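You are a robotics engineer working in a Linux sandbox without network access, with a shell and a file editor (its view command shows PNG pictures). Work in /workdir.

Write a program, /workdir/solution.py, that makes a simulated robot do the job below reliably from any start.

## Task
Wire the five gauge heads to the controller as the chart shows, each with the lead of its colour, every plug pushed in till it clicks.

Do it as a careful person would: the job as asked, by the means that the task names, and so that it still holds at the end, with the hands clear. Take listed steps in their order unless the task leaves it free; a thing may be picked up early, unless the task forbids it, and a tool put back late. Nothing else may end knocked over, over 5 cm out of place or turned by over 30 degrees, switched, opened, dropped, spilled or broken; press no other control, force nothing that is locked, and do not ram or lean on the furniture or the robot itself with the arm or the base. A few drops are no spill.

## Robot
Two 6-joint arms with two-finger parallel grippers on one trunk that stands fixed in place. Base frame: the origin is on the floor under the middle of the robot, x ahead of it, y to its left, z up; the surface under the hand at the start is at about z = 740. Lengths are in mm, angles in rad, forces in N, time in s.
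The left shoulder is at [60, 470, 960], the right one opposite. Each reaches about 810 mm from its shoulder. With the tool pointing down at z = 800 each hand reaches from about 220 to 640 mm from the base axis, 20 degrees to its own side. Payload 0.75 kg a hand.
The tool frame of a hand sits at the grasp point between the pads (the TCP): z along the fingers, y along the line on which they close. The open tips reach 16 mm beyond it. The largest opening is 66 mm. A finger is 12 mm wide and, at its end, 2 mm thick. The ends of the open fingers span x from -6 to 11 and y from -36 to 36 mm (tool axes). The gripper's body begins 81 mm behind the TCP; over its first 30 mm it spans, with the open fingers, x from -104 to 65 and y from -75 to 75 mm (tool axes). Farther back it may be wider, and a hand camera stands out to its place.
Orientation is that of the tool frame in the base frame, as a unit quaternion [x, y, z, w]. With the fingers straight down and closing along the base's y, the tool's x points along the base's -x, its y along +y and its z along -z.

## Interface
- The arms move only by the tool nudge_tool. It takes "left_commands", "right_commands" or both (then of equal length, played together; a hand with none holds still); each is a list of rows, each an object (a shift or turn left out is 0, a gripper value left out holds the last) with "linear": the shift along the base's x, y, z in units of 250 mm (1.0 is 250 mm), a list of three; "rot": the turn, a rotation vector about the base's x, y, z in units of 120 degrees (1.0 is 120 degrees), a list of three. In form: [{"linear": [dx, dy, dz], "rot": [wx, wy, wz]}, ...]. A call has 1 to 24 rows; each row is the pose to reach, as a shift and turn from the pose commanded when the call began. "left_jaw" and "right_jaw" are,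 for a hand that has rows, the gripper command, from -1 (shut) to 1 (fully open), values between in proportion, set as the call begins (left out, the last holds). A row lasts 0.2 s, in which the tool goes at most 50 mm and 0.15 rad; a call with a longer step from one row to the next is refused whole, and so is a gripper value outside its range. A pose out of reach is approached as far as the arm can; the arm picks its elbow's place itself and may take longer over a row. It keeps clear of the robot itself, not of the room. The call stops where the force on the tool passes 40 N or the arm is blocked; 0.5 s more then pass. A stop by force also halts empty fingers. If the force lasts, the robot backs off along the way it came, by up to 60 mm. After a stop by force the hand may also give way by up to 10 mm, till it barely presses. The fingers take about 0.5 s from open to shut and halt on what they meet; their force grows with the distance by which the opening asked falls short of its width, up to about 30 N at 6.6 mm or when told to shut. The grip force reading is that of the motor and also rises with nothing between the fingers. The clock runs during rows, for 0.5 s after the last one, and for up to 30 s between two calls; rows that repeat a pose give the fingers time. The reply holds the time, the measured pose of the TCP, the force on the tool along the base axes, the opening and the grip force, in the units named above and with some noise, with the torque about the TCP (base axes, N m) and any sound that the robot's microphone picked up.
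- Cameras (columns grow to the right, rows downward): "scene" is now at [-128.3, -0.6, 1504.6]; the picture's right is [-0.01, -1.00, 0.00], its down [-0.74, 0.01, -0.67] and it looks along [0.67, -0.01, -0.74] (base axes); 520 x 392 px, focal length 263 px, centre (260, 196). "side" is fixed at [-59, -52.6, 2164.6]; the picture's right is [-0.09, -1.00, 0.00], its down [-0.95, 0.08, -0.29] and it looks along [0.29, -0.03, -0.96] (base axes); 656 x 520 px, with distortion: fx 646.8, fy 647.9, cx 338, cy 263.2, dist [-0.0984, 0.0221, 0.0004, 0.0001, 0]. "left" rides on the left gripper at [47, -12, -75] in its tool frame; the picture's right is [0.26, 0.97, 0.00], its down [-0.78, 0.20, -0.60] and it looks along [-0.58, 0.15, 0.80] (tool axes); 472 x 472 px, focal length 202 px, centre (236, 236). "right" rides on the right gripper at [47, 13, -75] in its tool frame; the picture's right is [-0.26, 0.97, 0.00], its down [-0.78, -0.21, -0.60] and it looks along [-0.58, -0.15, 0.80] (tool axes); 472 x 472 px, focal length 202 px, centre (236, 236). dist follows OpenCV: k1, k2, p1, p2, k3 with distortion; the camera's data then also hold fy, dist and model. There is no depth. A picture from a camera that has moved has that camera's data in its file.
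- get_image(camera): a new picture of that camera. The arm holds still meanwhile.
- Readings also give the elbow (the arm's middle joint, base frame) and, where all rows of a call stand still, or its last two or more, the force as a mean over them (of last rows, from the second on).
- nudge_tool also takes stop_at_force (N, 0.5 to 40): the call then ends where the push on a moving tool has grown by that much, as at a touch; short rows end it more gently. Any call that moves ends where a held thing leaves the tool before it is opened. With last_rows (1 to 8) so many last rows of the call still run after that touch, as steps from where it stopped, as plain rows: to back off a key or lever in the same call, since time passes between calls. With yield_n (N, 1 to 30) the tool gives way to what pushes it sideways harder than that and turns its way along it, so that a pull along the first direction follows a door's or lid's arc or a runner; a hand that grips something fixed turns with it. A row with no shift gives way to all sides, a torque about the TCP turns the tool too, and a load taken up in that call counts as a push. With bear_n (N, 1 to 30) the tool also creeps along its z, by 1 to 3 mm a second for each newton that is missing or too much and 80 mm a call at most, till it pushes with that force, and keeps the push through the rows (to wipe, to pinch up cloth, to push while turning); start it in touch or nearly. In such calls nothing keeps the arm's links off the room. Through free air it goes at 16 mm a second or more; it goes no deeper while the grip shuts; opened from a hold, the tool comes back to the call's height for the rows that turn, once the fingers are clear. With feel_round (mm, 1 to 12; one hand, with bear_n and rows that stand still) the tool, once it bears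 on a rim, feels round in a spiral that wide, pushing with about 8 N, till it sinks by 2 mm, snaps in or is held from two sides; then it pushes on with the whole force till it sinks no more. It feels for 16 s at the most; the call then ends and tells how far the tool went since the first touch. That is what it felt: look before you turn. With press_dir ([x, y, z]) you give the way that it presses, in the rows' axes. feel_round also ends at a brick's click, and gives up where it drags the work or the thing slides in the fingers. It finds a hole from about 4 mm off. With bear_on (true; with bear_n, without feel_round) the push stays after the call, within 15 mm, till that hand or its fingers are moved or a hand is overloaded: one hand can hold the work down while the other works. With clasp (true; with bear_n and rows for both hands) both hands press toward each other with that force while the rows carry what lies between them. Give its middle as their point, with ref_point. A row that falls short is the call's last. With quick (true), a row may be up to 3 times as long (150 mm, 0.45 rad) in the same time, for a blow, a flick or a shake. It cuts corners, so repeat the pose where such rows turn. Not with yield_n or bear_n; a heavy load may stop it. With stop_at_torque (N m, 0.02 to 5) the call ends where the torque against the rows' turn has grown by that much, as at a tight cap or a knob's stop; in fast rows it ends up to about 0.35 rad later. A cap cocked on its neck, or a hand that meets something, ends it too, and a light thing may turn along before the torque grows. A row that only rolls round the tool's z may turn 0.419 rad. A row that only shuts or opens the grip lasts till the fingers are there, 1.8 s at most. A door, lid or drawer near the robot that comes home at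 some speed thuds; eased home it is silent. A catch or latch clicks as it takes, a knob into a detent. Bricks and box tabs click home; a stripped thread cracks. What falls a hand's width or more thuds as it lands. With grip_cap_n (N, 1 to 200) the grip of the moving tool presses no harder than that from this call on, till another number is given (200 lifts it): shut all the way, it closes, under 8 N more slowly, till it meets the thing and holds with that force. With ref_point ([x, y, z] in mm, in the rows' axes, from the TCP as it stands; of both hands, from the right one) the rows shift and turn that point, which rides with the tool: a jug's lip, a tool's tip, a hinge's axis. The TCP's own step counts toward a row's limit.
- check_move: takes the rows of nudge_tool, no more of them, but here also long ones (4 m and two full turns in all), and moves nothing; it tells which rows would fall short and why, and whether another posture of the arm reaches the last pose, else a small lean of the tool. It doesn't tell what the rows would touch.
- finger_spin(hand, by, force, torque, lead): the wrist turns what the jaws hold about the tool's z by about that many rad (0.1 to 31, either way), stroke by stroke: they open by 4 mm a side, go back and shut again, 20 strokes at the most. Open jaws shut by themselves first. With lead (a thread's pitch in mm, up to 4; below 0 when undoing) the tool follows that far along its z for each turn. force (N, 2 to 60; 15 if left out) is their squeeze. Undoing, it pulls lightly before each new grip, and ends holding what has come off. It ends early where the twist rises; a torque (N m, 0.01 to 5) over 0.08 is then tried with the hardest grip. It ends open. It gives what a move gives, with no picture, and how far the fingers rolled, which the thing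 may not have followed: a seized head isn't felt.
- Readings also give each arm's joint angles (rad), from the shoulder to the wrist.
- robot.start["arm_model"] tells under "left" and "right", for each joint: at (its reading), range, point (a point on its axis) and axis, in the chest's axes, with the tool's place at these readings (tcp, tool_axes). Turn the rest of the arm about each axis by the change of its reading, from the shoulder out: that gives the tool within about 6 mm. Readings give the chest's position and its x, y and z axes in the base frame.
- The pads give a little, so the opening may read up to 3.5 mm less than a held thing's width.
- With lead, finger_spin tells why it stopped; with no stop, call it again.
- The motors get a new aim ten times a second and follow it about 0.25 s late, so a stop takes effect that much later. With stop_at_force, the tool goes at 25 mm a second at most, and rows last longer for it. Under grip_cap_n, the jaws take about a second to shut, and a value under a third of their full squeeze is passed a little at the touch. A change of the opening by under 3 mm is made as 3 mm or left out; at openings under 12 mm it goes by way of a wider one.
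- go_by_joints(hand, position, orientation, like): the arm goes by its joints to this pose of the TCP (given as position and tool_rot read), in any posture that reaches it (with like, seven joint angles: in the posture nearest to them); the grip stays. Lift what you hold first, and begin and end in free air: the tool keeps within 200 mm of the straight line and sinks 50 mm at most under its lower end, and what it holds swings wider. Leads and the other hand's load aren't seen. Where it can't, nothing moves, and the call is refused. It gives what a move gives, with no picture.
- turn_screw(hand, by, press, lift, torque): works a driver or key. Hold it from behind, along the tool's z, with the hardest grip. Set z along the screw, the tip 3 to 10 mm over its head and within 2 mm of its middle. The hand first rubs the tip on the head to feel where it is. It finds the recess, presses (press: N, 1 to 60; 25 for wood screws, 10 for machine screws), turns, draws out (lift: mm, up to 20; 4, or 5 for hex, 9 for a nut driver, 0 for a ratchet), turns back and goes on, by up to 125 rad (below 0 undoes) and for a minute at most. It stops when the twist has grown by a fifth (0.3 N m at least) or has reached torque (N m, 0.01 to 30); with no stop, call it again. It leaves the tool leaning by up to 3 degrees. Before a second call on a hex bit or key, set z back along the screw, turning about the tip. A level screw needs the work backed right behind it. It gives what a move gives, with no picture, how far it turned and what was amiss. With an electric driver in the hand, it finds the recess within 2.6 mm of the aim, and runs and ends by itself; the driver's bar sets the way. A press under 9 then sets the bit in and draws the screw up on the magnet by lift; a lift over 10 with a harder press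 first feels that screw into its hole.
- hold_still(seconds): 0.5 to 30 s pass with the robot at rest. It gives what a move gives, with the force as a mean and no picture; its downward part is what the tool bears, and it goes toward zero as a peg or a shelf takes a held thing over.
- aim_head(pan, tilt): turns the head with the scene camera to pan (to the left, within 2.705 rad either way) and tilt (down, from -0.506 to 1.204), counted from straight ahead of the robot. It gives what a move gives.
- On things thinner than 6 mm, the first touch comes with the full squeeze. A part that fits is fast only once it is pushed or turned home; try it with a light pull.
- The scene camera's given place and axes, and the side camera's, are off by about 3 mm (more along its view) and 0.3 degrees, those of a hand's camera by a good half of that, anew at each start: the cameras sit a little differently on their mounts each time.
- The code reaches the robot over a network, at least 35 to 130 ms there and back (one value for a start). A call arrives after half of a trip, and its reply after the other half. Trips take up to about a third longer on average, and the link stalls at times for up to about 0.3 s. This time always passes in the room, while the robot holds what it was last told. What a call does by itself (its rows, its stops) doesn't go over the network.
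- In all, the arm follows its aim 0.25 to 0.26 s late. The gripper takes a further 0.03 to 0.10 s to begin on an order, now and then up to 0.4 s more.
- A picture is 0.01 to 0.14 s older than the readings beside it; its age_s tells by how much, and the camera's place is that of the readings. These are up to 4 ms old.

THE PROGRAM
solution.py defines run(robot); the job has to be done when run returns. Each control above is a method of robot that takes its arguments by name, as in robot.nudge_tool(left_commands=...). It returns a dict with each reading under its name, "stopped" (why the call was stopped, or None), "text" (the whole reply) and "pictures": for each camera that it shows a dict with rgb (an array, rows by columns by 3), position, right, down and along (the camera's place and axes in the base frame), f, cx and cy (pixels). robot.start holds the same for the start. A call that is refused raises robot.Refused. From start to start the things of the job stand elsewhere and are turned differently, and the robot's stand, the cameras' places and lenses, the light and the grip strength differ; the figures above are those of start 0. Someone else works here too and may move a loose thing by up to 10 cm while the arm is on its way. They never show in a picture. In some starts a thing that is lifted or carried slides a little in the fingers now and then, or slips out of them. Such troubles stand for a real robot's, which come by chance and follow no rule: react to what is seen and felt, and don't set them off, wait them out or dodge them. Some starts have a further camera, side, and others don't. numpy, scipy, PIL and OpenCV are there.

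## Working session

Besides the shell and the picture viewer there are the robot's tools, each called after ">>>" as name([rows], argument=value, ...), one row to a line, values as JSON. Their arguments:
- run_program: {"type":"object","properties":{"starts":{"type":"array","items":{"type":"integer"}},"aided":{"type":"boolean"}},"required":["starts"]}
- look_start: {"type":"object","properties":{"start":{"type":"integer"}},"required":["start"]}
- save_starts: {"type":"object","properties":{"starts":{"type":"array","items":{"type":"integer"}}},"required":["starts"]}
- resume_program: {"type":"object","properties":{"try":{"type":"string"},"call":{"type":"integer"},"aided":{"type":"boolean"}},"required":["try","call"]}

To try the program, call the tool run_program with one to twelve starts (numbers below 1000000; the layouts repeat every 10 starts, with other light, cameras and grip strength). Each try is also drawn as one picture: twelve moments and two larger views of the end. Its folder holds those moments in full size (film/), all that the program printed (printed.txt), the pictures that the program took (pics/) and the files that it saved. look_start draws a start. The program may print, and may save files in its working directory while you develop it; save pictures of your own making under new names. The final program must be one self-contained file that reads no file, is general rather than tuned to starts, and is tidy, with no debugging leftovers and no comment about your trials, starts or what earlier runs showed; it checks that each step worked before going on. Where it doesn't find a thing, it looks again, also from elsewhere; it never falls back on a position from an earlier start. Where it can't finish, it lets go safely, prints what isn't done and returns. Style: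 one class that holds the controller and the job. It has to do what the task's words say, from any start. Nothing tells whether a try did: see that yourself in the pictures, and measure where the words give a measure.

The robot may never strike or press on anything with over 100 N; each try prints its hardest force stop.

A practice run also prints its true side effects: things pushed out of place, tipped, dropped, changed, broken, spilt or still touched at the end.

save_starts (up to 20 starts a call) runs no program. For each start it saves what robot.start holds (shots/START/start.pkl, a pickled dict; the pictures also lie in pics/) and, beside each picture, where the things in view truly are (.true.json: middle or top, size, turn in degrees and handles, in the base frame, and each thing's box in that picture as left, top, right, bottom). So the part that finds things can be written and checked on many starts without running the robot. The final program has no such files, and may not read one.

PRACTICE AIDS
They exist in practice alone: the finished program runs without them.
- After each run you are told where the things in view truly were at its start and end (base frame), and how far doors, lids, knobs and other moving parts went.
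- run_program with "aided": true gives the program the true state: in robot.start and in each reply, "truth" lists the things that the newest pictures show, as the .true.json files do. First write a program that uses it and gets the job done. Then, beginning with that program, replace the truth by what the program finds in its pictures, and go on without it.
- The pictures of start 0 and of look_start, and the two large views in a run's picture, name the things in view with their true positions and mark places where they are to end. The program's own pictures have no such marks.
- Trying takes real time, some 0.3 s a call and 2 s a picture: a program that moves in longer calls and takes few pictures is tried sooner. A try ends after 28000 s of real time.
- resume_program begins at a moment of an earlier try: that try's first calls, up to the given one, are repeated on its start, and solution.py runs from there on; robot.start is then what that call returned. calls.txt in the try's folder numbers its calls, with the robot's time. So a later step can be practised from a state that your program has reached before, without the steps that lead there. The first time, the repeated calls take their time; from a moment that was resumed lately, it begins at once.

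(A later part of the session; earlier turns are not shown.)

```bash
cd /workdir; cat sm.sh; cat dev.py; bash sm.sh runs/034_start13178; cat runs/034_start13178/log.txt | cut -c1-200 | head -150
```

```text
# sm.sh RUNDIR : one-line story of a dev run
grep -e PLAN -e CLICKED -e LAID -e HEARD -e TETHER -e "close False" -e STOP -e MISSED runs/$1/log.txt | sed -E 's/^\[([0-9]+) [^]]*\] /\1:/; s/^[0-9]+:CLICKED.*/*/; s/^[0-9]+:MISSED.*/miss/; s/^[0-9]+:STOP.*held thing.*/SLIP/; s/^[0-9]+:STOP.*/S/; s/^[0-9]+:close False.*/notseen/; s/PLAN ([a-z])[a-z]* ([A-Z0-9]+) \(([^ ]*) r([-0-9]+)\) ([lr])[a-z]* ([dm])[a-z]* tilt ([0-9]+) lean ([-0-9]+) along ([-0-9]+) high ([0-9]) flip ([01]).*cost ([0-9]+).*/\1\2(\3)\6 l\8 a\9/; s/ l0//; s/ a4$//; s/^[0-9]+:LAID ([a-z])[a-z]* \[ *([-0-9]+)\.[0-9]* +([-0-9]+)\..*/>(\2,\3)/' | tr '\n' ' '; echo
import pickle, time, traceback
np.set_printoptions(precision=2, suppress=True, linewidth=200)
def show(p):
    return f"{np.round(p[:3,3],1)} {np.round(Rotation.from_matrix(p[:3,:3]).as_euler('ZYX',degrees=True),1)}"
def hshow(held):
    g=inverse(held); return f"tip {np.round(apply(g,[0,0,16.5]),1)} tilt {np.degrees(np.arctan2(g[0,2],-g[2,2])):.1f} yaxis {g[:3,1].round(2)}"
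class Dev(Wiring):
    def __init__(s, robot):
        s.f=open('log.txt','w'); s.views=[]; s.calls=[]; s.n=0; s.truth=robot.start.get('truth'); s.t0=time.time(); s.watch=None; s.fits=[]
        super().__init__(robot)
    def say(s,*a):
        print(f"[{s.n} t{s.reply['clock']:.0f} r{time.time()-s.t0:.0f}]",*a,file=s.f); s.f.flush()
    def call(s,control,**k):
        ok=super().call(control,**k); s.n+=1
        if not ok:
            try: getattr(s.robot,control)(**k)
            except Exception as e: s.say('REFUSED',control,str(e)[:300])
            return ok
        s.calls.append((s.n,control,k,{a:b for a,b in s.reply.items() if a not in('pictures','truth','text')},{h:s.arms[h].joints.copy() for h in HANDS}))
        if s.reply['stopped']: s.say('STOP',s.reply['stopped'][:90],[s.tool(h)[:3,3].round() for h in HANDS])
        if 'reach' in s.reply['text']: s.say('REACH',[l for l in s.reply['text'].split('\n') if 'reach' in l])
        if s.reply.get('heard') and not(s.watch and s.reply['heard']=='snap'): s.say('HEARD',s.reply['heard'])
        if s.watch:
            h,held,sock=s.watch; e=s.tip_error(h,held,sock); s.trace.append('%.1f'%e[0]+('(%.1f,%.1f)'%tuple(e[1:]) if -5<e[0]<1.5 else '')+('!' if s.reply.get('heard') else '')+('S' if s.reply['stopped'] else ''))
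        return ok
    def look(s,cam):
        if cam in HANDS: s.wait()
        r=s.robot.get_image(camera=cam); s.n+=1; s.truth=r.get('truth')
        v=s.view_of(cam,r['pictures'][cam]); v.n=s.n; v.truth=s.truth; v.seated=dict(s.seated); v.rig=s.rig; v.errors=s.errors.copy(); v.width=s.arms[cam].width if cam in HANDS else 0; s.views.append(v); return v
    def fit_front(s,view,*a):
        view.front=super().fit_front(view,*a); return view.front
    def fit_plug(s,view,*a,**k):
        f=super().fit_plug(view,*a,**k)
        if f is not None: s.fits.append(f)
        return f
    def bestfit(s,view,pose):
        view.fit=min(s.fits,key=lambda f:np.linalg.norm(f.pose[:2,3]-pose[:2,3]),default=None); return view.fit
    def sight_rig(s,view):
        before=inverse(s.rig)@view.pose
        r=super().sight_rig(view)
        if r is None: s.say('rig NOT seen',view.camera)
        else:
            g=gap(before,view.front.pose); s.say('rig',view.camera,'n',view.front.count,'jump',g[:3],np.degrees(g[3:]),'misfit %.1f'%s.sightings[-1].misfit,'loc-glob',(r[:3,3]-s.rig[:3,3]))
        return r
    def learn_arms(s,p):
        r=super().learn_arms(p); e=s.errors; s.say('RIG',r,p,e[:4],'sag',np.degrees(e[4:8]))
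        for h in HANDS:
            a=e[s.arms[h].errors]; s.say(h,np.degrees(a[:6]),a[6:9],np.degrees(a[9:12]),a[12:])
        return r
    def chart_evidence(s,v,p):
        e=super().chart_evidence(v,p); s.say('chart view',v.camera,p,e.max(2)[1:].ravel()); return e
    def read_chart(s,p):
        r=super().read_chart(p); s.say('CHART',p,r); return r
    def tplugs(s,col):
        return [(frame(np.array(t['centre'],float),turn('z',t['yaw']+90))@frame([-2.6,0,0]),t) for t in s.truth or [] if t['name']==col+' gauge plug']
    def near(s,col,pos):
        tr=sorted(s.tplugs(col),key=lambda a:np.linalg.norm(a[0][:3,3]-pos))[:1]
        return [(p[:3,3].round(1),t['yaw']+90,t['tilt'],t['foot_top_z']) for p,t in tr]
    def map_table(s,view):
        view.kind='survey'; super().map_table(view)
        s.say('survey',view.camera,view.tool[:3,3].round(),' '.join(f"{p.colour[0]}({p.pose[0,3]:.0f},{p.pose[1,3]:.0f},{heading(p.pose):.0f}|{p.score:.2f})" for p in s.loose if p.fresh))
    def gtxt(s,g): return None if g is None else f"{g.hand} {'direct' if g.direct else 'move'} tilt {g.tilt} lean {g.lean} along {g.kind[0]} high {g.kind[1]} flip {g.flip} open {g.opening} cost {g.cost:.1f}"
    def choose_grasp(s,p,*a):
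        g=super().choose_grasp(p,*a)
        if g: s.say('  option',p.socket,p.pose[:3,3].round(),'%.0f roll %.0f'%(heading(p.pose),p.roll),s.gtxt(g))
        return g
    def next_step(s,colour,sockets):
        r=super().next_step(colour,sockets); s.say('PLAN',colour,r and f"{r[0].socket} ({r[0].pose[0,3]:.0f},{r[0].pose[1,3]:.0f},{heading(r[0].pose):.0f} r{r[0].roll:.0f}) "+s.gtxt(r[1])); return r
    def examine(s,view,plug,*a):
        s.fits=[]; view.kind='close'; view.colour=plug.colour; view.expected=plug.pose.copy(); r=super().examine(view,plug,*a); f=s.bestfit(view,plug.pose)
        s.say('close',r,None if f is None else 'q%.2f '%f.quality+show(f.pose),'truth',s.near(plug.colour,plug.pose[:3,3])); return r
    def centre_on_lead(s,view,plug,spot):
        b=plug.pose@spot; view.kind='lead'; view.expected=b; r=super().centre_on_lead(view,plug,spot); s.say('close',r,'lead',show(b),'shift',(plug.pose@spot-b)[:2,3]); return r
    def fit_held(s,view,colour,held):
        s.fits=[]; view.kind='held'; view.colour=colour; view.expected=view.tool@held; r=super().fit_held(view,colour,held); f=s.bestfit(view,view.tool@r)
        s.say('held',None if f is None else 'q%.2f '%f.quality+hshow(r),'w',s.arms[view.camera].width); return r
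    def grip(s,h,opening):
        r=super().grip(h,opening); s.say('grip',h,opening,'->',r,'at',s.tool(h)[:3,3].round(1),'F',s.reply[h+'_wrist_force']); return r
    def choose_place(s,*a):
        t=time.process_time(); r=super().choose_place(*a); s.say('  place',None if r[1] is None else show(r[1]),'cost %.1f %.1fs'%(r[0],time.process_time()-t)); return r
    def lay_down(s,plug,*a):
        super().lay_down(plug,*a); s.say('LAID',plug.colour,show(plug.pose)); s.look('scene')
    def run_in(s,h,held,sock,off):
        s.watch=(h,held,sock); s.trace=[]
        r=super().run_in(h,held,sock,off); s.watch=None
        if r is None: s.say('RUN-IN FAILED',' '.join(s.trace))
        s.trace=s.trace[-2:]; return r
    def note_tether(s,view,plug,held):
        super().note_tether(view,plug,held)
        if plug.tether: s.say('TETHER',plug.colour,plug.tether)
    def press(s,h,held,sock,off,lag,*a):
        s.watch=(h,held,sock); s.trace.append('|')
        r=super().press(h,held,sock,off,lag,*a); s.watch=None
        s.say('CLICKED' if r else 'MISSED',off,' '.join(s.trace)); s.trace=[]; return r
    def inspect(s,colour,name):
        s.fits=[]; r=super().inspect(colour,name); v=s.views[-1]; v.kind='inspect'; v.colour=colour; v.name=name; f=v.fit=max(s.fits,key=lambda f:f.quality,default=None)
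        s.say('INSPECT',colour,name,r and round(r,1),f and 'q%.2f'%f.quality,s.near(colour,s.socket(name)[:3,3])); return r
    def get_ready(s):
        try: return super().get_ready()
        except Exception: s.say(traceback.format_exc()); raise
    def wire_all(s):
        try: super().wire_all()
        except Exception: s.say(traceback.format_exc()); raise
    def wire(s,*a,**k):
        n=s.n; super().wire(*a,**k)
        if s.n>n: s.say('SEATED',len(s.seated),*s.seated); s.look('scene'); s.save()
    def travel(s,h,pose,*a,**k):
        r=super().travel(h,pose,*a,**k)
        if not r: s.say('TRAVEL FAILED',h,show(pose),s.posture(h,pose,.1))
        return r
    def go(s,h,pose,*a,**k):
        r=super().go(h,pose,*a,**k)
        if not r: s.say('GO FAILED',h,show(pose))
        return r
    def save(s):
        V=[SimpleNamespace(**{k:x for k,x in vars(v).items() if k not in('free','fingers','rgb')}) for v in s.views]
        pickle.dump(dict(views=V,calls=s.calls,errors=s.errors,sightings=s.sightings,arms=s.arms,rig=s.rig),open('dump.pkl','wb'))
def run(robot):
    w=Dev(robot); w.trace=[]
    try: w.run()
    except Exception: w.say(traceback.format_exc()); print('ERR')
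    w.say('END',w.seated,len(w.home)); w.save()

[12 t878 r14] rig left n 4 jump [7.03 2.04 0.41] [ 3.09 -1.77 -3.92] misfit 0.2 loc-glob [0.01 0.   0.  ]
[15 t881 r18] rig left n 4 jump [-0.16  2.9  -4.23] [ 0.02 -0.9  -1.15] misfit 1.1 loc-glob [0.03 0.06 0.21]
[18 t884 r22] rig NOT seen left
[21 t888 r26] rig left n 7 jump [0.7  0.71 1.48] [-0.15  0.07  0.02] misfit 0.5 loc-glob [-0.04 -0.09 -0.09]
[24 t891 r31] rig left n 7 jump [-0.27 -0.62 -0.11] [-0.15  0.1  -0.08] misfit 1.1 loc-glob [-0.07  0.27  0.05]
[27 t894 r36] rig left n 4 jump [-0.67 -0.02 -0.11] [0.06 0.16 0.03] misfit 1.0 loc-glob [ 0.15 -0.07  0.2 ]
[31 t901 r42] rig right n 8 jump [-6.84 -0.33 -3.78] [ 0.42  0.39 -1.13] misfit 0.2 loc-glob [ 0.  0. -0.]
[34 t904 r46] rig right n 6 jump [-1.05 -1.13  0.81] [ 0.17 -0.04  0.1 ] misfit 1.1 loc-glob [ 0.11 -0.04 -0.33]
[37 t907 r50] rig right n 4 jump [ 1.3  -0.28  0.32] [-0.05 -0.24 -0.04] misfit 0.7 loc-glob [ 0.   -0.02 -0.17]
[40 t911 r54] rig right n 12 jump [ 0.31 -0.18 -0.75] [ 0.01 -0.09  0.08] misfit 0.4 loc-glob [-0.07 -0.01  0.05]
[43 t914 r58] rig right n 9 jump [ 0.33 -0.14 -0.07] [ 0.02 -0.04  0.01] misfit 0.5 loc-glob [-0.15  0.05  0.02]
[46 t918 r62] rig right n 4 jump [-0.78  0.8   0.34] [-0.03 -0.1   0.02] misfit 1.3 loc-glob [ 0.23 -0.18 -0.33]
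[47 t921 r65] RIG True [517.   -55.    -0.02] [516.91 -57.89 794.49   0.  ] sag [ 0.03 -0.03  0.43  0.58]
[47 t921 r65] left [ 1.27  0.35 -0.28 -4.5   0.41 -0.22] [-1.59 -0.29  2.31] [0.   0.1  0.01] [ 0.35 -1.33 -0.89]
[47 t921 r65] right [-0.33 -0.04  0.56  0.62 -1.21 -0.03] [ 0.73 -0.92  0.52] [-0.01 -0.02  0.01] [-0.34  1.41  1.12]
[50 t924 r71] survey left [378. 115. 983.] r(521,88,82|1.18)
[53 t928 r76] survey left [460. 116. 929.] r(521,88,82|1.18)
[56 t933 r81] survey left [460. 403. 935.] r(521,88,82|1.18)
[59 t937 r86] survey right [ 380. -117.  986.] r(521,88,82|1.18)
[62 t941 r92] survey right [ 458. -116.  929.] r(521,88,82|1.18)
[65 t947 r98] survey right [ 458. -403.  935.] r(521,88,82|1.18)
[65 t947 r99] PLAN red None
[68 t951 r103] INSPECT white E 0.8 q0.86 [(array([ 499.4, -300. ,  795. ]), 0.0, 91, [787.0, 802.0])]
[71 t953 r106] INSPECT green D 0.4 q0.90 [(array([ 499.4, -230. ,  795. ]), 0.0, 91, [787.0, 802.0])]
[74 t956 r108] INSPECT green CH5 0.5 q0.94 [(array([ 499.4, -144. ,  795. ]), 0.0, 90, [788.0, 802.0])]
[77 t958 r111] INSPECT blue CH4 0.3 q1.00 [(array([ 499.4, -102. ,  795. ]), 0.0, 90, [788.0, 802.0])]
[80 t960 r114] INSPECT white CH3 0.1 q0.89 [(array([499.4, -60. , 796. ]), 0.0, 89, [788.0, 803.0])]
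[86 t964 r118] TRAVEL FAILED right [486.9  -0.9 869.5] [-165.   12. -180.] None
[86 t964 r118] INSPECT red CH2 None None [(array([513.6,  83.8, 757. ]), 58.0, 56, [736.0, 778.0])]
[90 t971 r126] INSPECT yellow CH1 0.0 q0.99 [(array([500.4,  24. , 795. ]), 0.0, 90, [788.0, 802.0])]
[93 t973 r128] INSPECT yellow C 0.4 q0.98 [(array([500.4, 110. , 795. ]), 0.0, 90, [788.0, 802.0])]
[96 t975 r131] INSPECT blue B 0.2 q0.93 [(array([499.4, 180. , 795. ]), 0.0, 90, [788.0, 802.0])]
[99 t978 r133] INSPECT red A 0.5 q0.94 [(array([499.4, 250. , 795. ]), 1.0, 91, [787.0, 802.0])]
[101 t980 r136] END {'E': 'white', 'D': 'green', 'CH5': 'green', 'CH4': 'blue', 'CH3': 'white', 'CH1': 'yellow', 'C': 'yellow', 'B': 'blue', 'A': 'red'}grep: runs/runs/034_start13178/log.txt: No such file or directory
```

View /workdir/runs/034_start13178/film.png

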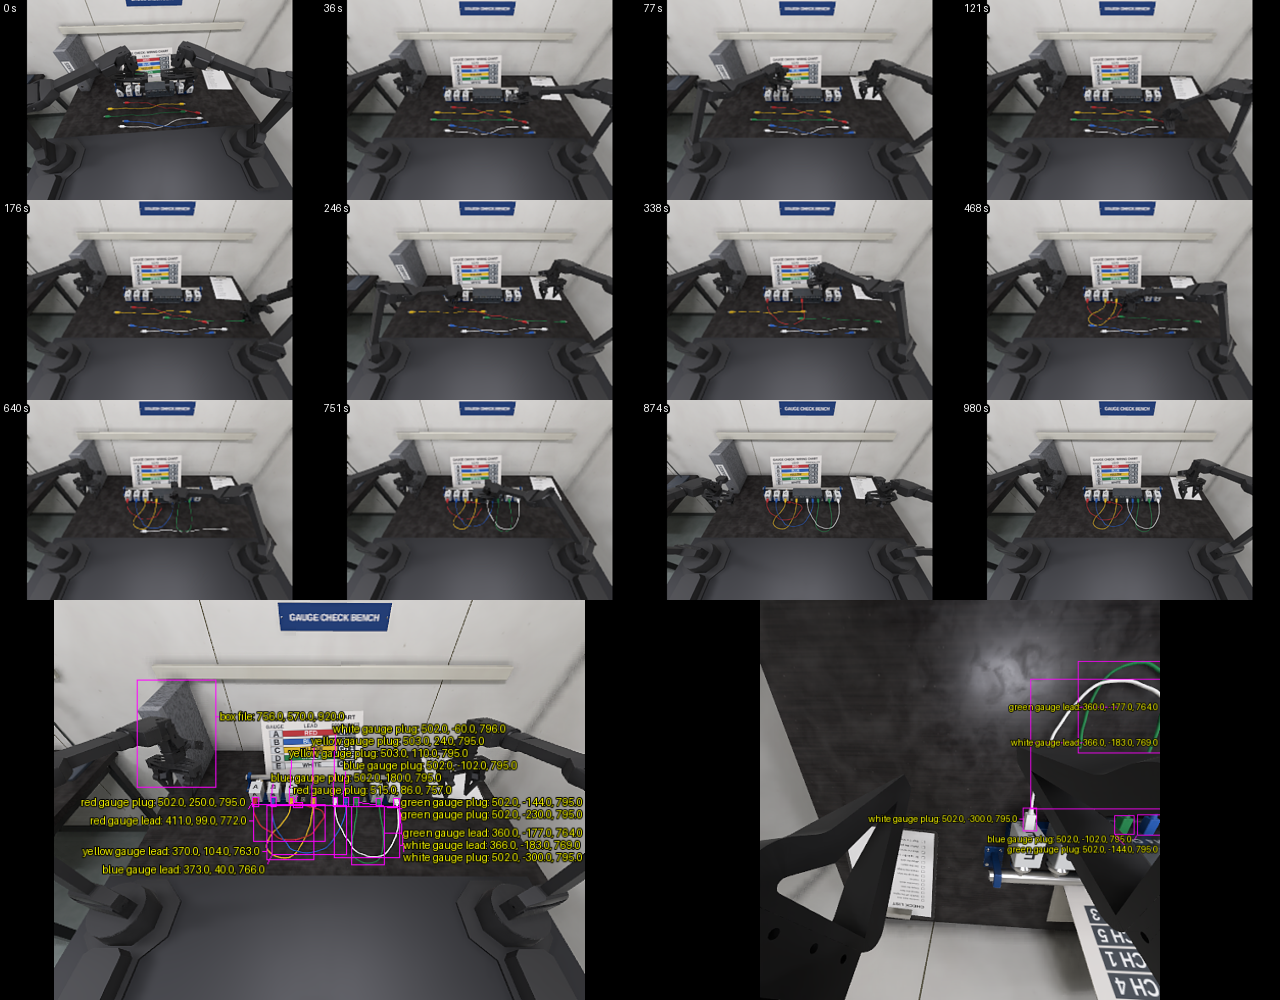

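```bash
cd /workdir && cat src/25_table.py; cat t49.py; cat vw.py
```

```text
    # ---------------------------------------------------------------- the table

    def open_table(self, view):
        """The mask of a picture's pixels that show the table, unhidden by fingers, rig or seated plugs."""
        free = view.free.copy()
        boxes = [apply(self.rig, grid(*box.T)) for box in self.obstacles(RIG_BOXES)]
        boxes += [grid([LEDGE[0] - 80, LEDGE[0]], [y, y + 200], [TABLE, LEDGE[1]]) for y in range(-700, 700, 200)]
        for corners in boxes:
            if ((corners - view.pose[:3, 3]) @ view.pose[:3, 2]).min() > 10:
                cv2.fillConvexPoly(free, cv2.convexHull(project(view, corners).round().astype(np.int32)), 0)
        return free

    def match_plug(self, view, like, free, centre, reach):
        """How well a level plug's shape can match a colour's mask within reach of a point, and at what pose."""
        span = np.arange(-46 - reach, 47 + reach)
        pixels = project(view, centre + grid(span, span, [0]).reshape(len(span), -1, 3))
        patch, known = sample(like, pixels), sample(free, pixels).astype(np.float32)
        sight = centre - view.pose[:3, 3]
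        stub = grid([-27, -42], [-2.3, 2.3], [0])
        matches = []
        for degrees in range(0, 360, 8):
            def drawn(*parts):
                mask = np.zeros((93, 93), np.uint8)
                for part in parts:
                    points = part @ turn('z', degrees).T
                    corners = 16 * (46 + points[:, 1::-1] - np.outer(points[:, 2], sight[1::-1] / sight[2]))
                    cv2.fillConvexPoly(mask, cv2.convexHull(corners.astype(np.int32)), 1, shift=4)
                return mask

            shape, nose = drawn(*self.plug_parts[:2], stub), drawn(grid([BODY[0], TIP + 1], [-7, 7], [-4, 4]))
            weight = cv2.dilate(shape | nose | drawn(-stub), np.ones((9, 9))) & ~nose
            shape, weight = (shape & ~nose).astype(np.float32), weight.astype(np.float32)
            scores = (cv2.matchTemplate(patch * known, 2 * shape - weight, cv2.TM_CCORR)
                      + 0.4 * cv2.matchTemplate(1 - known, shape, cv2.TM_CCORR)) / shape.sum()
            shift = np.array(np.unravel_index(scores.argmax(), scores.shape)) - reach
            matches.append((scores.max(), frame(centre + [*shift, 0], turn('z', degrees))))
        return max(matches, key=lambda match: match[0])

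    def misgiving(self, colour, pose):
        """What speaks against a loose plug at a pose: its lead can't reach there, or close looks found none there."""
        misses = sum(plug.colour == colour and distance(plug.pose, pose) < 40 for plug in self.missed)
        return 0.2 * misses + 0.5 * (self.way_round(self.ends_of(colour), pose) > LENGTH)

    def spot_plugs(self, view, colour, like, free, cover):
        """The loose plugs of one colour that a picture shows, doubtful ones too; cover is its map of that colour."""
        thick, found = cv2.blur(cover, (7, 7)), []
        for _ in range(6):
            row, column = np.unravel_index(thick.argmax(), thick.shape)
            if thick[row, column] < 0.5:
                break
            cv2.circle(thick, (int(column), int(row)), int(26 / CELL), 0, -1)
            score, pose = self.match_plug(view, like, free, lying(MAP_X[row], MAP_Y[column], 0)[:3, 3], 14)
            if score <= 0.45:
                continue
            fit = self.fit_plug(view, like, pose, [4, 4, .3, .15, .05, .15], free, reaches=(3, 2))
            if fit is not None and fit.shown > 0.6 and score + fit.quality / 2 > 0.7 and fit.pose[0, 3] < MAP_X[-1]:
                found.append(SimpleNamespace(colour=colour, pose=lying(*fit.pose[:2, 3], heading(fit.pose)), roll=0,
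                                             pitch=0, score=score + fit.quality / 2 - self.misgiving(colour, fit.pose),
                                             fresh=True, examined=False, seen_from=view.pose[:3, 3], tether=[]))
        return [plug for plug in found if plug.score > 0.3]

    def map_table(self, view):
        """Note from a picture where the leads lie and where their loose plugs are."""
        free = self.open_table(view)
        points = grid(MAP_X, MAP_Y, [TABLE + 5]).reshape(len(MAP_X), len(MAP_Y), 3)
        pixels = project(view, points)
        shown = (sample(free, pixels) > 0) & (np.linalg.norm(points - view.pose[:3, 3], axis=2) < 430)
        whole = cv2.erode(shown.astype(np.uint8), np.ones((25, 25)))

        def in_view(pose):
            row, column = np.round((pose[:2, 3] - [MAP_X[0], MAP_Y[0]]) / CELL).astype(int)
            return 0 <= row < len(MAP_X) and 0 <= column < len(MAP_Y) and whole[row, column]

        self.loose = [plug for plug in self.loose if plug.fresh or not in_view(plug.pose)]
        for colour in COLOURS:
            like = self.likeness(view.rgb, colour)
            cover = sample(like, pixels) * shown
            self.cover[colour][shown] = cover[shown]
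            for plug in self.spot_plugs(view, colour, like, free, cover):
                twins = [other for other in self.loose
                         if other.colour == colour and np.linalg.norm(other.pose[:3, 3] - plug.pose[:3, 3]) < 22]
                if not any(other.fresh and other.score > plug.score for other in twins):
                    plug.lead = self.follow_lead(plug)
                    self.forget(twins)
                    self.loose.append(plug)

    def forget(self, plugs):
        self.loose = [other for other in self.loose if all(other is not plug for plug in plugs)]

    def outdate(self):
        """Note that the loose plugs may have shifted since they were seen."""
        for plug in self.loose:
            plug.fresh, plug.tether = False, []

    def look_over(self, hand, place):
        if self.travel(hand, self.lookout(hand, place), 66):
            self.map_table(self.look(hand))

    def find_plugs(self, colour, count):
        """Look over the table, first where they last lay, till so many loose plugs of a colour have shown."""
        def fresh():
            plugs = [plug for plug in self.loose if plug.colour == colour and plug.fresh]
            return sorted(plugs, key=lambda plug: -plug.score)

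        def remoteness(lookout):
            middle = self.lookout(*lookout)[:2, 3] + [-85 if lookout[1][4] < -10 else -20, 0]
            hints = [np.linalg.norm((plug.pose[:2, 3] - middle) * [2, 1]) + 200 * (plug.score < SURE)
                     for plug in self.loose if plug.colour == colour and not (plug.fresh and plug.score > SURE)]
            return min(hints + [600 + np.linalg.norm(self.tool(lookout[0])[:2, 3] - middle) / 2])

        for places in (LOOKOUTS, SPARE_LOOKOUTS):
            untried = [(hand, place) for hand in HANDS for place in places]
            while untried and sum(plug.score > SURE for plug in fresh()) < count:
                lookout = min(untried, key=remoteness)
                untried.remove(lookout)
                self.look_over(*lookout)
        found = fresh()[:count]
        for plug in found:
            plug.score = max(plug.score, SURE + 0.01)
        self.loose = [plug for plug in self.loose if plug.colour != colour] + found
        return found

    def covered(self, colours, pose, points):
        """How much of these points round a pose lies on leads of these colours."""
        cells = (apply(pose, points)[None, :, 1::-1] - [MAP_Y[0], MAP_X[0]]) / CELL
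        return np.max([sample(self.cover[colour], cells)[0] for colour in colours], 0).mean()

    def follow_lead(self, plug):
        """Poses along the lead behind a loose plug, by their distance along it."""
        def shown(spot):
            return self.covered([plug.colour], spot, grid(np.arange(-6, 13, 2), [-1, 0, 1], [0]))

        spots = {-22: plug.pose @ frame([-22, 0, 0])}
        for along in range(-42, -250, -20):
            spots[along] = max((spots[along + 20] @ frame(rotation=turn('z', bend)) @ frame([-20, 0, 0])
                                for bend in range(-40, 41, 5)), key=shown)
        return {along: spot for along, spot in spots.items() if shown(spot) > 0.3}

    def centre_on_lead(self, view, plug, spot):
        """Shift a plug's pose to bring a spot onto its lead in a close picture; tell whether the lead shows there."""
        spot, asides = plug.pose @ spot, np.arange(-30, 31)
        points = apply(spot, grid(np.arange(-6, 7), asides, [-3.5])).reshape(-1, len(asides), 3)
        shares = gaussian_filter1d(sample(self.likeness(view.rgb, plug.colour), project(view, points)).mean(0), 1.5)
        if shares.max() > 0.3:
            plug.pose, plug.examined = moved(plug.pose, asides[shares.argmax()] * spot[:3, 1]), True
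        return shares.max() > 0.3

    def slide_outline(self, view, slopes, start):
        """Of the poses near one on the table, that whose outline lies best on a picture's falling edges."""
        best = (-1, start)
        shifts = grid(np.arange(-12, 7), np.arange(-6, 6.1, 0.75), [0]) @ turn('z', heading(start)).T
        for yaw in np.radians([0, 4, -4, 8, -8, 13, -13]):
            pose = moved(start, [0, 0, 0, 0, 0, yaw])
            points, _, normals, _ = self.outline(view, pose)
            if len(points) < 8:
                break
            slope = sample(slopes, project(view, apply(pose, points) + shifts[:, None]))
            fall = np.maximum(-(slope * normals).sum(2), 0)
            merits = (np.minimum(fall / 0.12, 1) * (fall / (np.linalg.norm(slope, axis=2) + 1e-6)) ** 6).mean(1)
            best = max(best, (merits.max(), moved(pose, shifts[merits.argmax()])), key=lambda pair: pair[0])
        return best[1]

    def fit_loose(self, view, plug, centre):
        """The best fit of a loose plug, however rolled, near a point in a close picture; None if it is not there."""
        def above_level(roll):
            return (np.abs([np.sin(roll), np.cos(roll)]) - [0, 1]) @ (BODY[1:] - ROUNDING)

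        free, shade = self.open_table(view), self.shade(view.rgb, plug.colour)
        score, flat = self.match_plug(view, self.likeness(view.rgb, plug.colour), free, centre, 25)
        slopes = np.dstack(np.gradient(cv2.GaussianBlur(shade, (0, 0), 0.9))[::-1]) * free[..., None]
        sight, fits = flat[:3, 3] - view.pose[:3, 3], []
        starts = (0, 1, 0), (15, 1, 0), (0, 4, 14), (0, 7, 0), (0, 4, -12), (0, 12, 30), (10, 12, 30)
        for back, raised, pitch in starts if score > 0.4 else ():
            for roll in (plug.roll, *np.arange(-60, 91, 30)):
                start = moved(flat, sight / sight[2] * (above_level(np.radians(roll)) + raised))
                start = self.slide_outline(view, slopes, start @ frame([-back, 0, 0], turn('YX', pitch, roll)))
                fit = self.fit_plug(view, shade, start, [10, 10, 6, .2, .15, .15], free, reaches=(3, 2))
                if fit is not None:
                    fit.yaw, fit.pitch, fit.roll = Rotation.from_matrix(fit.pose[:3, :3]).as_euler('ZYX', degrees=True)
                    fit.level = fit.pose[2, 3] - above_level(np.radians(fit.roll))
                    fit.merit = (fit.quality + 0.15 * fit.nose - 0.01 * abs(fit.level - centre[2] - 1)
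                                 - 0.05 * (abs(fit.roll) > 17))
                    fits.append(fit)
                    if fit.merit > 0.95:
                        break
            if any(fit.merit > 0.85 for fit in fits):
                break
        return max((fit for fit in fits if fit.merit + score > 1.1), key=lambda fit: fit.merit, default=None)

    def examine(self, view, plug, lifts=(0,), least=0.):
        """Correct a loose plug's pose, roll and pitch from a close picture; tell whether it shows there.

        A plug may hang on another lead, so it is sought at each of these lifts along the line that it was seen on.
        """
        line = plug.seen_from - plug.pose[:3, 3]
        fits = [self.fit_loose(view, plug, plug.pose[:3, 3] + lift * line / line[2]) for lift in lifts]
        fits = [fit for fit in fits if fit is not None and fit.merit > least]
        if not fits:
            return False
        fit = max(fits, key=lambda fit: fit.merit)
        height = fit.level - TABLE - BODY[2]
        plug.pose = moved(lying(*fit.pose[:2, 3], fit.yaw), [0, 0, max(0, 0.8 * height - 1.5, height - 3.5)])
        plug.pitch, plug.roll, plug.examined = fit.pitch, (fit.roll + 90) % 180 - 90, True
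        return True
from dviews import *
import sys
np.set_printoptions(precision=1,suppress=True,linewidth=200)
chart = {'red': ('A', 'CH2'), 'blue': ('B', 'CH4'), 'yellow': ('C', 'CH1'), 'green': ('D', 'CH5'), 'white': ('E', 'CH3')}
for run,ns,col,names in (('032_start13178',[737,745],'red',['CH2']),('027_start130',range(50,66),'yellow',['CH1']),('028_start138',range(40,66),'red',['CH2']),('029_start138',range(415,424),'blue',['B'])):
    w,V=load(run); w.chart=chart; w.look_over=lambda *a:None
    for v in V:
        if v.n in ns and getattr(v,'kind','')=='survey': ready(w,v); w.map_table(v)
    for k in range(4):
        st=w.next_step(col,names)
        if st is None: print(run,None); break
        p,g=st
        if k==0: print(run,p.pose[:2,3],'%.0f'%heading(p.pose),{a:s[:2,3].round().tolist() for a,s in p.lead.items()})
        c,pl=w.choose_place(p,g,g.joints,g.held)
        print('  ',g.hand,g.kind,g.tilt,g.lean,g.flip,'%.1f'%g.cost,'tool',(p.pose@g.pose)[:2,3],'%.0f'%heading(p.pose@g.spot),'->',None if pl is None else ((pl@inverse(g.held))[:2,3],pl[:2,3],round(heading(pl))),'%.1f'%c)
        w.failed[col].append(g.kind)
import sys
from dviews import *
# vw.py RUN cols scale n... : whole pictures (hand pictures turned upright; scene cropped)
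w,V=load(sys.argv[1]); cols=int(sys.argv[2]); sc=float(sys.argv[3]); sel=sys.argv[4:]; ims=[];lab=[]
for v in V:
    if str(v.n) in sel or ('scene' in sel and v.camera=='scene'):
        im=cv2.imread(v.file)
        im=cv2.resize(im[150:308,90:420],None,fx=2,fy=2,interpolation=cv2.INTER_CUBIC) if v.camera=='scene' else im[::-1,::-1].copy()
        ims.append(im); lab.append(f'{v.n} {v.camera[0]}')
mont(ims,cols,'tmp/a.png',sc,lab)
```

```bash
cd /workdir && python vw.py 034_start13178 2 1.4 50 53 90 93
```

```text
(no output)
```

View /workdir/tmp/a.png

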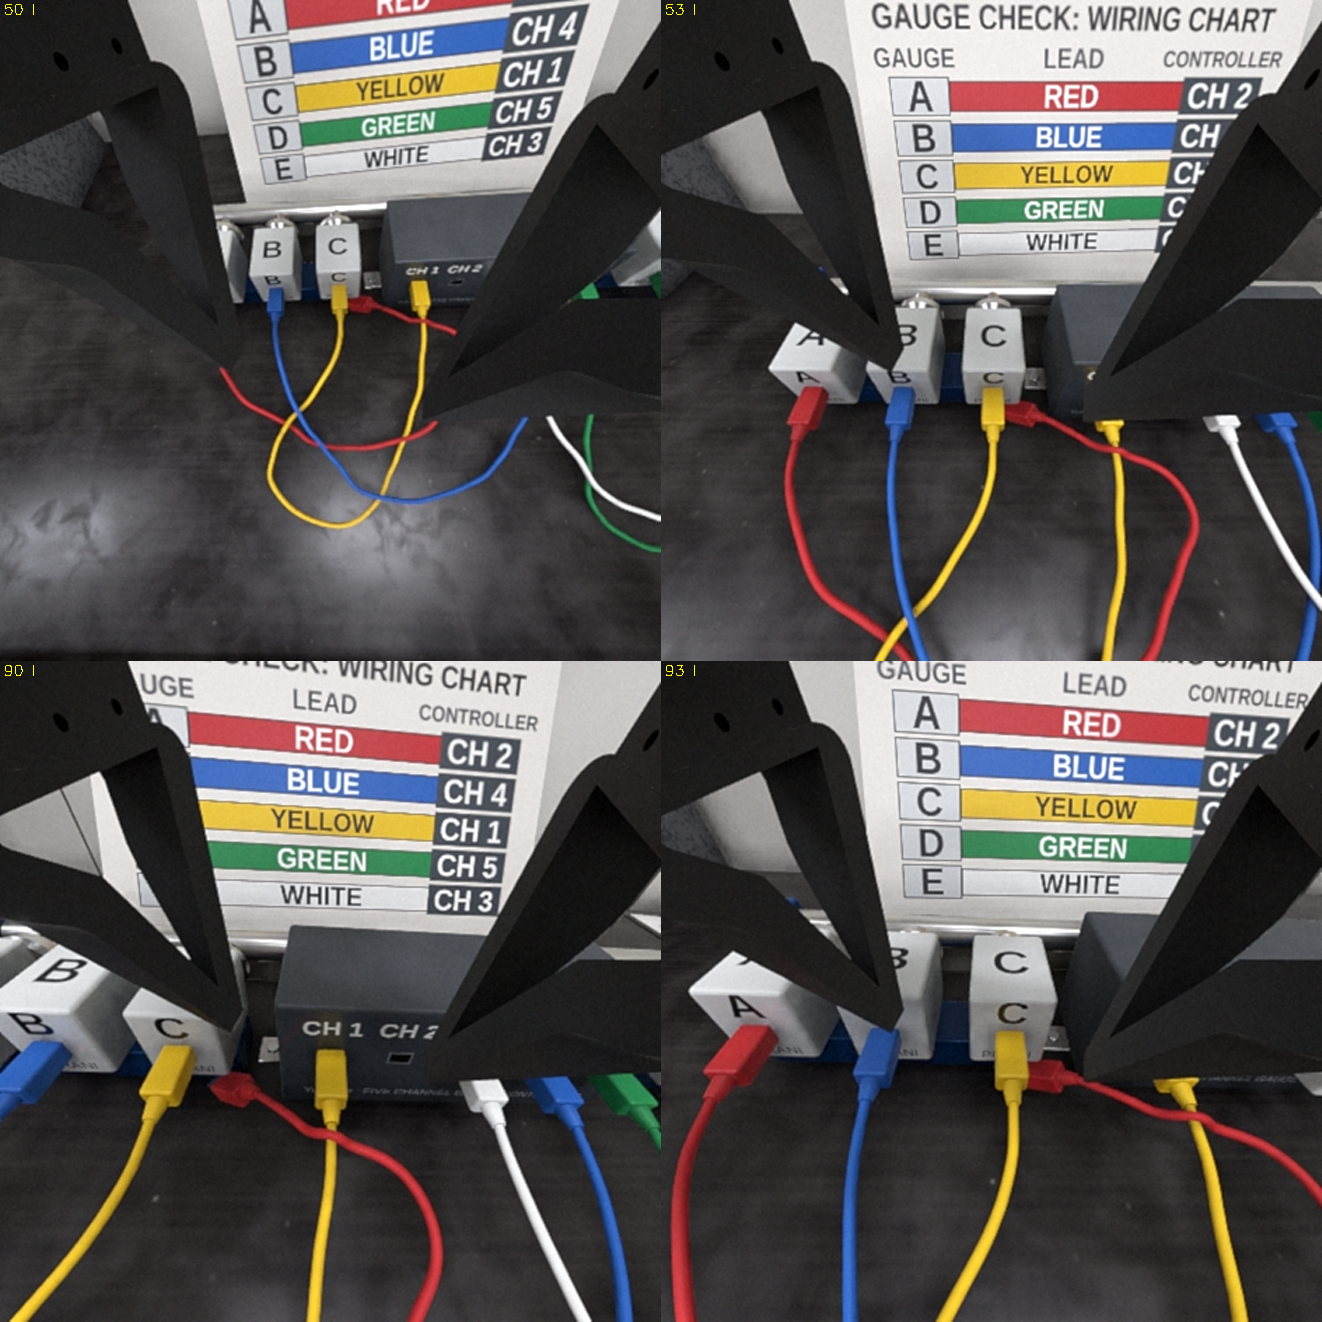

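```bash
cd /workdir && cat ed.py dviews.py && cat src/10_arm.py
```

```text
def sub(path, old, new):
    path='src/'+path if not path.startswith(('src/','dev')) else path
    t=open(path).read(); assert t.count(old)==1,(path,old[:60],t.count(old)); open(path,'w').write(t.replace(old,new))
def cut(path, start, end, new):
    path='src/'+path if not path.startswith(('src/','dev')) else path
    t=open(path).read(); a=t.index(start); b=t.index(end,a) if end else len(t); open(path,'w').write(t[:a]+new+t[b:])
from tools import *
from core import *
import core
def load(run):
    """views of a run with their pictures and masks, and a Wiring to work on them"""
    D=pickle.load(open(f'runs/{run}/dump.pkl','rb'))
    class R: pass
    r=R(); r.start=pickle.load(open('shots/0/start.pkl','rb')); w=Wiring(r); w.arms=D['arms']; w.errors=D['errors']; w.rig=D['rig']
    FS=[f for f in sorted(glob.glob(f'runs/{run}/pics/*.png'),key=lambda f:int(os.path.basename(f).split('_')[0])) if '/000_' not in f]
    FS=FS[-len(D['views']):] if len(FS)>=len(D['views']) else FS
    for v,f in zip(D['views'],FS): v.file=f; v.run=run
    return w,[v for v in D['views'] if hasattr(v,'file')]
def ready(w,v):
    v.rgb=np.ascontiguousarray(cv2.imread(v.file)[...,::-1]); w.errors=v.errors; w.rig=v.rig; w.seated=v.seated
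    v.free=np.ones(v.rgb.shape[:2],np.uint8)
    if v.camera in HANDS:
        v.fingers={s:w.finger_mask(v,s*(v.width/2+.3)) for s in(1,-1)}; v.free-=cv2.dilate(v.fingers[1]|v.fingers[-1],np.ones((5,5)))
    return v
def tplugs(v,col=None):
    return [(t['name'].split()[0],frame(np.array(t['centre'],float),turn('z',t['yaw']+90))@frame([-2.6,0,0]),t) for t in v.truth or [] if 'plug' in t['name'] and (col is None or t['name'].startswith(col))]
class Wiring:
    """The controller of both arms and the wiring job."""

    def __init__(self, robot):
        self.robot = robot
        self.reply = robot.start
        self.clicks = 0
        self.arms = {hand: self.arm_model(hand) for hand in HANDS}
        self.ink = cv2.imdecode(np.frombuffer(base64.b64decode(FRONT_INK), np.uint8), cv2.IMREAD_GRAYSCALE)
        self.front = self.front_picture(self.ink)
        self.plug_parts = self.plug_model()
        self.hull, self.hull_side = self.hand_model()
        self.usual_grasp = self.grasp_of(35).pose
        self.cover = {colour: np.zeros((len(MAP_X), len(MAP_Y)), np.float32) for colour in COLOURS}
        self.loose = []
        self.missed = []
        self.seated = {}
        self.home = set()
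        self.failed = {colour: [] for colour in COLOURS}
        self.laid = {colour: [] for colour in COLOURS}
        self.sightings = []
        self.errors = np.zeros(40)
        self.errors_prior = np.zeros(40)
        self.spread = np.r_[10, 12, 3, .015, [.04] * 4, 2 * ([.04] * 6 + [1.5] * 3 + [.003] * 3 + [2.] * 3 + [0])]
        self.rig = None
        self.chart = None

    # ----------------------------------------------------------------- the arms

    def arm_model(self, hand):
        start = self.robot.start
        model = start['arm_model'][hand]
        chest = frame(start['chest position'], Rotation.from_matrix(np.array(start['chest axes']).T).as_matrix())
        axes = np.array(model['axis'])[JOINTS] @ chest[:3, :3].T
        tool = self.read_tool(hand)
        arm = SimpleNamespace(
            rest=np.array(model['at'])[JOINTS], limits=np.array(model['range'])[JOINTS],
            points=apply(chest, np.array(model['point'])[JOINTS]),
            axes=axes / np.linalg.norm(axes, axis=1)[:, None],
            tool=chest @ frame(model['tcp'], Rotation.from_matrix(np.array(model['tool_axes']).T).as_matrix()),
            mount=inverse(tool) @ self.camera_pose(start['pictures'][hand]),
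            errors=slice(8, 23) if hand == 'left' else slice(24, 39),
            lag=np.array([[-2, -40, -12, 0, -3, 0], [2, -5, 0, 0, -3, 0]]) / 1000,
            way=np.ones(6), command=tool, width=start[hand + '_grip_width'])
        arm.joints = arm.rest.copy()
        arm.aim = arm.rest.copy()
        return arm

    def read_tool(self, hand):
        return frame(self.reply[hand + '_position'], Rotation.from_quat(self.reply[hand + '_tool_rot']).as_matrix())

    def forward(self, hand, joints):
        """The tool's pose at these joint angles, and its rates of change with them."""
        arm = self.arms[hand]
        rotation, shift = np.eye(3), np.zeros(3)
        axes, points = np.empty((6, 3)), np.empty((6, 3))
        for k in range(6):
            axes[k], points[k] = rotation @ arm.axes[k], rotation @ arm.points[k] + shift
            rotation = rotation @ cv2.Rodrigues(arm.axes[k] * (joints[k] - arm.rest[k]))[0]
            shift = points[k] - rotation @ arm.points[k]
        pose = frame(shift, rotation) @ arm.tool
        return pose, np.vstack([np.cross(axes, pose[:3, 3] - points).T, axes.T])

    def solve_joints(self, hand, pose, joints, model=None):
        """Joint angles near the given ones for a pose, and by how much they miss it."""
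        model = model or self.forward
        limits = self.arms[hand].limits
        weight = np.array([1, 1, 1, 200, 200, 200.])
        for _ in range(30):
            reached, rates = model(hand, joints)[:2]
            miss = gap(reached, pose) * weight
            if np.abs(miss).max() < 0.01:
                break
            rates = rates * weight[:, None]
            step = np.linalg.solve(rates.T @ rates + 4 * np.eye(6), rates.T @ miss)
            joints = np.clip(joints + step * min(1, 0.4 / np.abs(step).max()), limits[:, 0], limits[:, 1])
        return joints, np.linalg.norm(miss)

    def true_forward(self, hand, joints):
        """As forward, with the errors that the cameras have found; also the joints' loads."""
        errors = self.errors[self.arms[hand].errors]
        pose, rates = self.forward(hand, joints)
        load = (rates[2] + np.cross(rates[3:].T, -110 * pose[:3, 2])[:, 2])[1:5] / 1000
        pose, rates = self.forward(hand, joints + errors[:6] + np.r_[0, self.errors[4:8] * load, 0])
        return moved(pose, errors[12:15]), rates, load

    def tool(self, hand):
        return self.true_forward(hand, self.arms[hand].joints)[0]

    def mount(self, hand):
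        arm = self.arms[hand]
        return moved(arm.mount, self.errors[arm.errors][6:12])

    def call(self, control, **arguments):
        """Run one of the robot's controls and take in its readings; tell whether it was accepted."""
        try:
            self.reply = getattr(self.robot, control)(**arguments)
        except self.robot.Refused:
            return False
        self.clicks += any(word in str(self.reply.get('heard')) for word in ('snap', 'click'))
        for hand, arm in self.arms.items():
            joints = np.array(self.reply[hand + '_joint angles'])[JOINTS]
            pose, rates = self.forward(hand, joints)
            weight = np.array([12, 12, 12, 1500, 1500, 1500.])
            rates = rates * weight[:, None]
            miss = gap(pose, self.read_tool(hand)) * weight
            arm.joints = joints + np.linalg.solve(rates.T @ rates + 1600. ** 2 * np.eye(6), rates.T @ miss)
            arm.width = self.reply[hand + '_grip_width']
        return True

    def wait(self, seconds=0.5):
        self.call('hold_still', seconds=seconds)

    def send(self, hand, poses, opening=None, **options):
        """Command these poses of the read tool in turn; tell whether the arm went unstopped."""
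        arm = self.arms[hand]
        if opening is not None:
            options[hand + '_jaw'] = float(np.clip(opening / 33 - 1, -1, 1))
        for first in range(0, len(poses), 24):
            part = poses[first:first + 24]
            steps = [gap(arm.command, pose) for pose in part]
            rows = [{'linear': (s[:3] / 250).tolist(), 'rot': (s[3:] / np.radians(120)).tolist()} for s in steps]
            if not self.call('nudge_tool', **{hand + '_commands': rows}, **options):
                return False
            if self.reply['stopped'] or 'out of reach' in self.reply['text']:
                arm.command, arm.aim = self.read_tool(hand), arm.joints
                self.recover(hand)
                return False
            arm.command = part[-1]
            for pose in part[2::3] + part[-1:]:
                arm.aim = self.solve_joints(hand, pose, arm.aim)[0]
        return True

    def aim_at(self, hand, aim):
        """Command these joint angles, near the present ones; tell whether the arm went unstopped."""
        arm = self.arms[hand]
        aim = np.clip(aim, arm.limits[:, 0] + 0.005, arm.limits[:, 1] - 0.005)
        pose = self.forward(hand, aim)[0]
        if not self.call('go_by_joints', hand=hand, position=pose[:3, 3].tolist(), like=np.insert(aim, 2, 0).tolist(),
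                         orientation=Rotation.from_matrix(pose[:3, :3]).as_quat().tolist()):
            return False
        arm.command, arm.aim = (self.read_tool(hand), arm.joints) if self.reply['stopped'] else (pose, aim)
        return not self.reply['stopped']

    def recover(self, hand):
        """Command the pose that the arm has, so that it presses on nothing and the command is known."""
        arm = self.arms[hand]
        self.aim_at(hand, arm.joints + arm.lag.mean(0))

    @staticmethod
    def line(start, end, pace=40., least=1):
        step = gap(start, end)
        count = int(np.ceil(max(np.linalg.norm(step[:3]) / pace, np.linalg.norm(step[3:]) / 0.13, least)))
        return [moved(start, step * k / count) for k in range(1, count + 1)]

    def swing(self, hand, start, end, hop, pace, model):
        """Poses along a straight way of the joints, lifted by hop in the middle."""
        def poses(count):
            return [moved(model(hand, start + (end - start) * share)[0], [0, 0, hop * np.sin(np.pi * share)])
                    for share in np.linspace(0, 1, count + 1)]

        trial = poses(20)
        steps = np.array([gap(*pair) for pair in zip(trial, trial[1:])])
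        rows = max(np.linalg.norm(steps[:, :3], axis=1).max() / pace, np.linalg.norm(steps[:, 3:], axis=1).max() / 0.13)
        return poses(int(20 * rows) + 1)[1:]

    def drive(self, hand, joints, opening=None, pace=40., least=1, hop=None):
        """Bring the joints to these readings, allowing for and learning their friction."""
        arm = self.arms[hand]
        before = arm.joints
        need = joints - before
        moving = np.abs(need) > 0.0004
        way = np.where(moving, np.sign(need), arm.way)
        side = (way > 0).astype(int), np.arange(6)
        aim = np.where(moving, joints + arm.lag[side], arm.aim)
        aim = np.clip(aim, arm.limits[:, 0] + 0.005, arm.limits[:, 1] - 0.005)
        if hop is None:
            path = self.line(arm.command, self.forward(hand, aim)[0], pace, least)
        else:
            path = self.swing(hand, arm.aim, aim, hop, pace, self.forward)
        if not self.send(hand, path, opening):
            return False
        went = (arm.joints - before) * way
        surprise = arm.aim - arm.joints - arm.lag[side]
        gain = np.where(went > 0.001, [.5, .7, .5, .3, .3, .3], [.7, 1, .7, .3, .3, .3]) * moving
        change = np.clip(gain * surprise, -0.02, 0.02)
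        arm.lag[side] += change
        arm.lag[1 - side[0], side[1]] += change * [.5, 0, .3, 1, 1, 1]
        arm.way = way
        return True

    def joints_for(self, hand, pose, joints=None):
        """The readings at which the tool truly has this pose, or None if there are none."""
        joints = self.arms[hand].joints if joints is None else joints
        start = self.true_forward(hand, joints)[0]
        for between in self.line(start, pose, 120.)[2:-1:3] + [pose]:
            joints, miss = self.solve_joints(hand, between, joints, self.true_forward)
        return joints if miss < 1 else None

    def go(self, hand, pose, opening=None, pace=40., within=None):
        """Move the tool straight to a true pose, and correct it till it is within so many mm."""
        for attempt in range(4):
            joints = self.joints_for(hand, pose)
            if joints is None or not self.drive(hand, joints, opening, pace, 1 + (attempt > 0)):
                return False
            if within is None or np.linalg.norm(gap(self.tool(hand), pose)[:3]) < within:
                break
        return True

    def grip(self, hand, opening):
        self.send(hand, [self.arms[hand].command] * 2, opening)
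        return self.arms[hand].width
```

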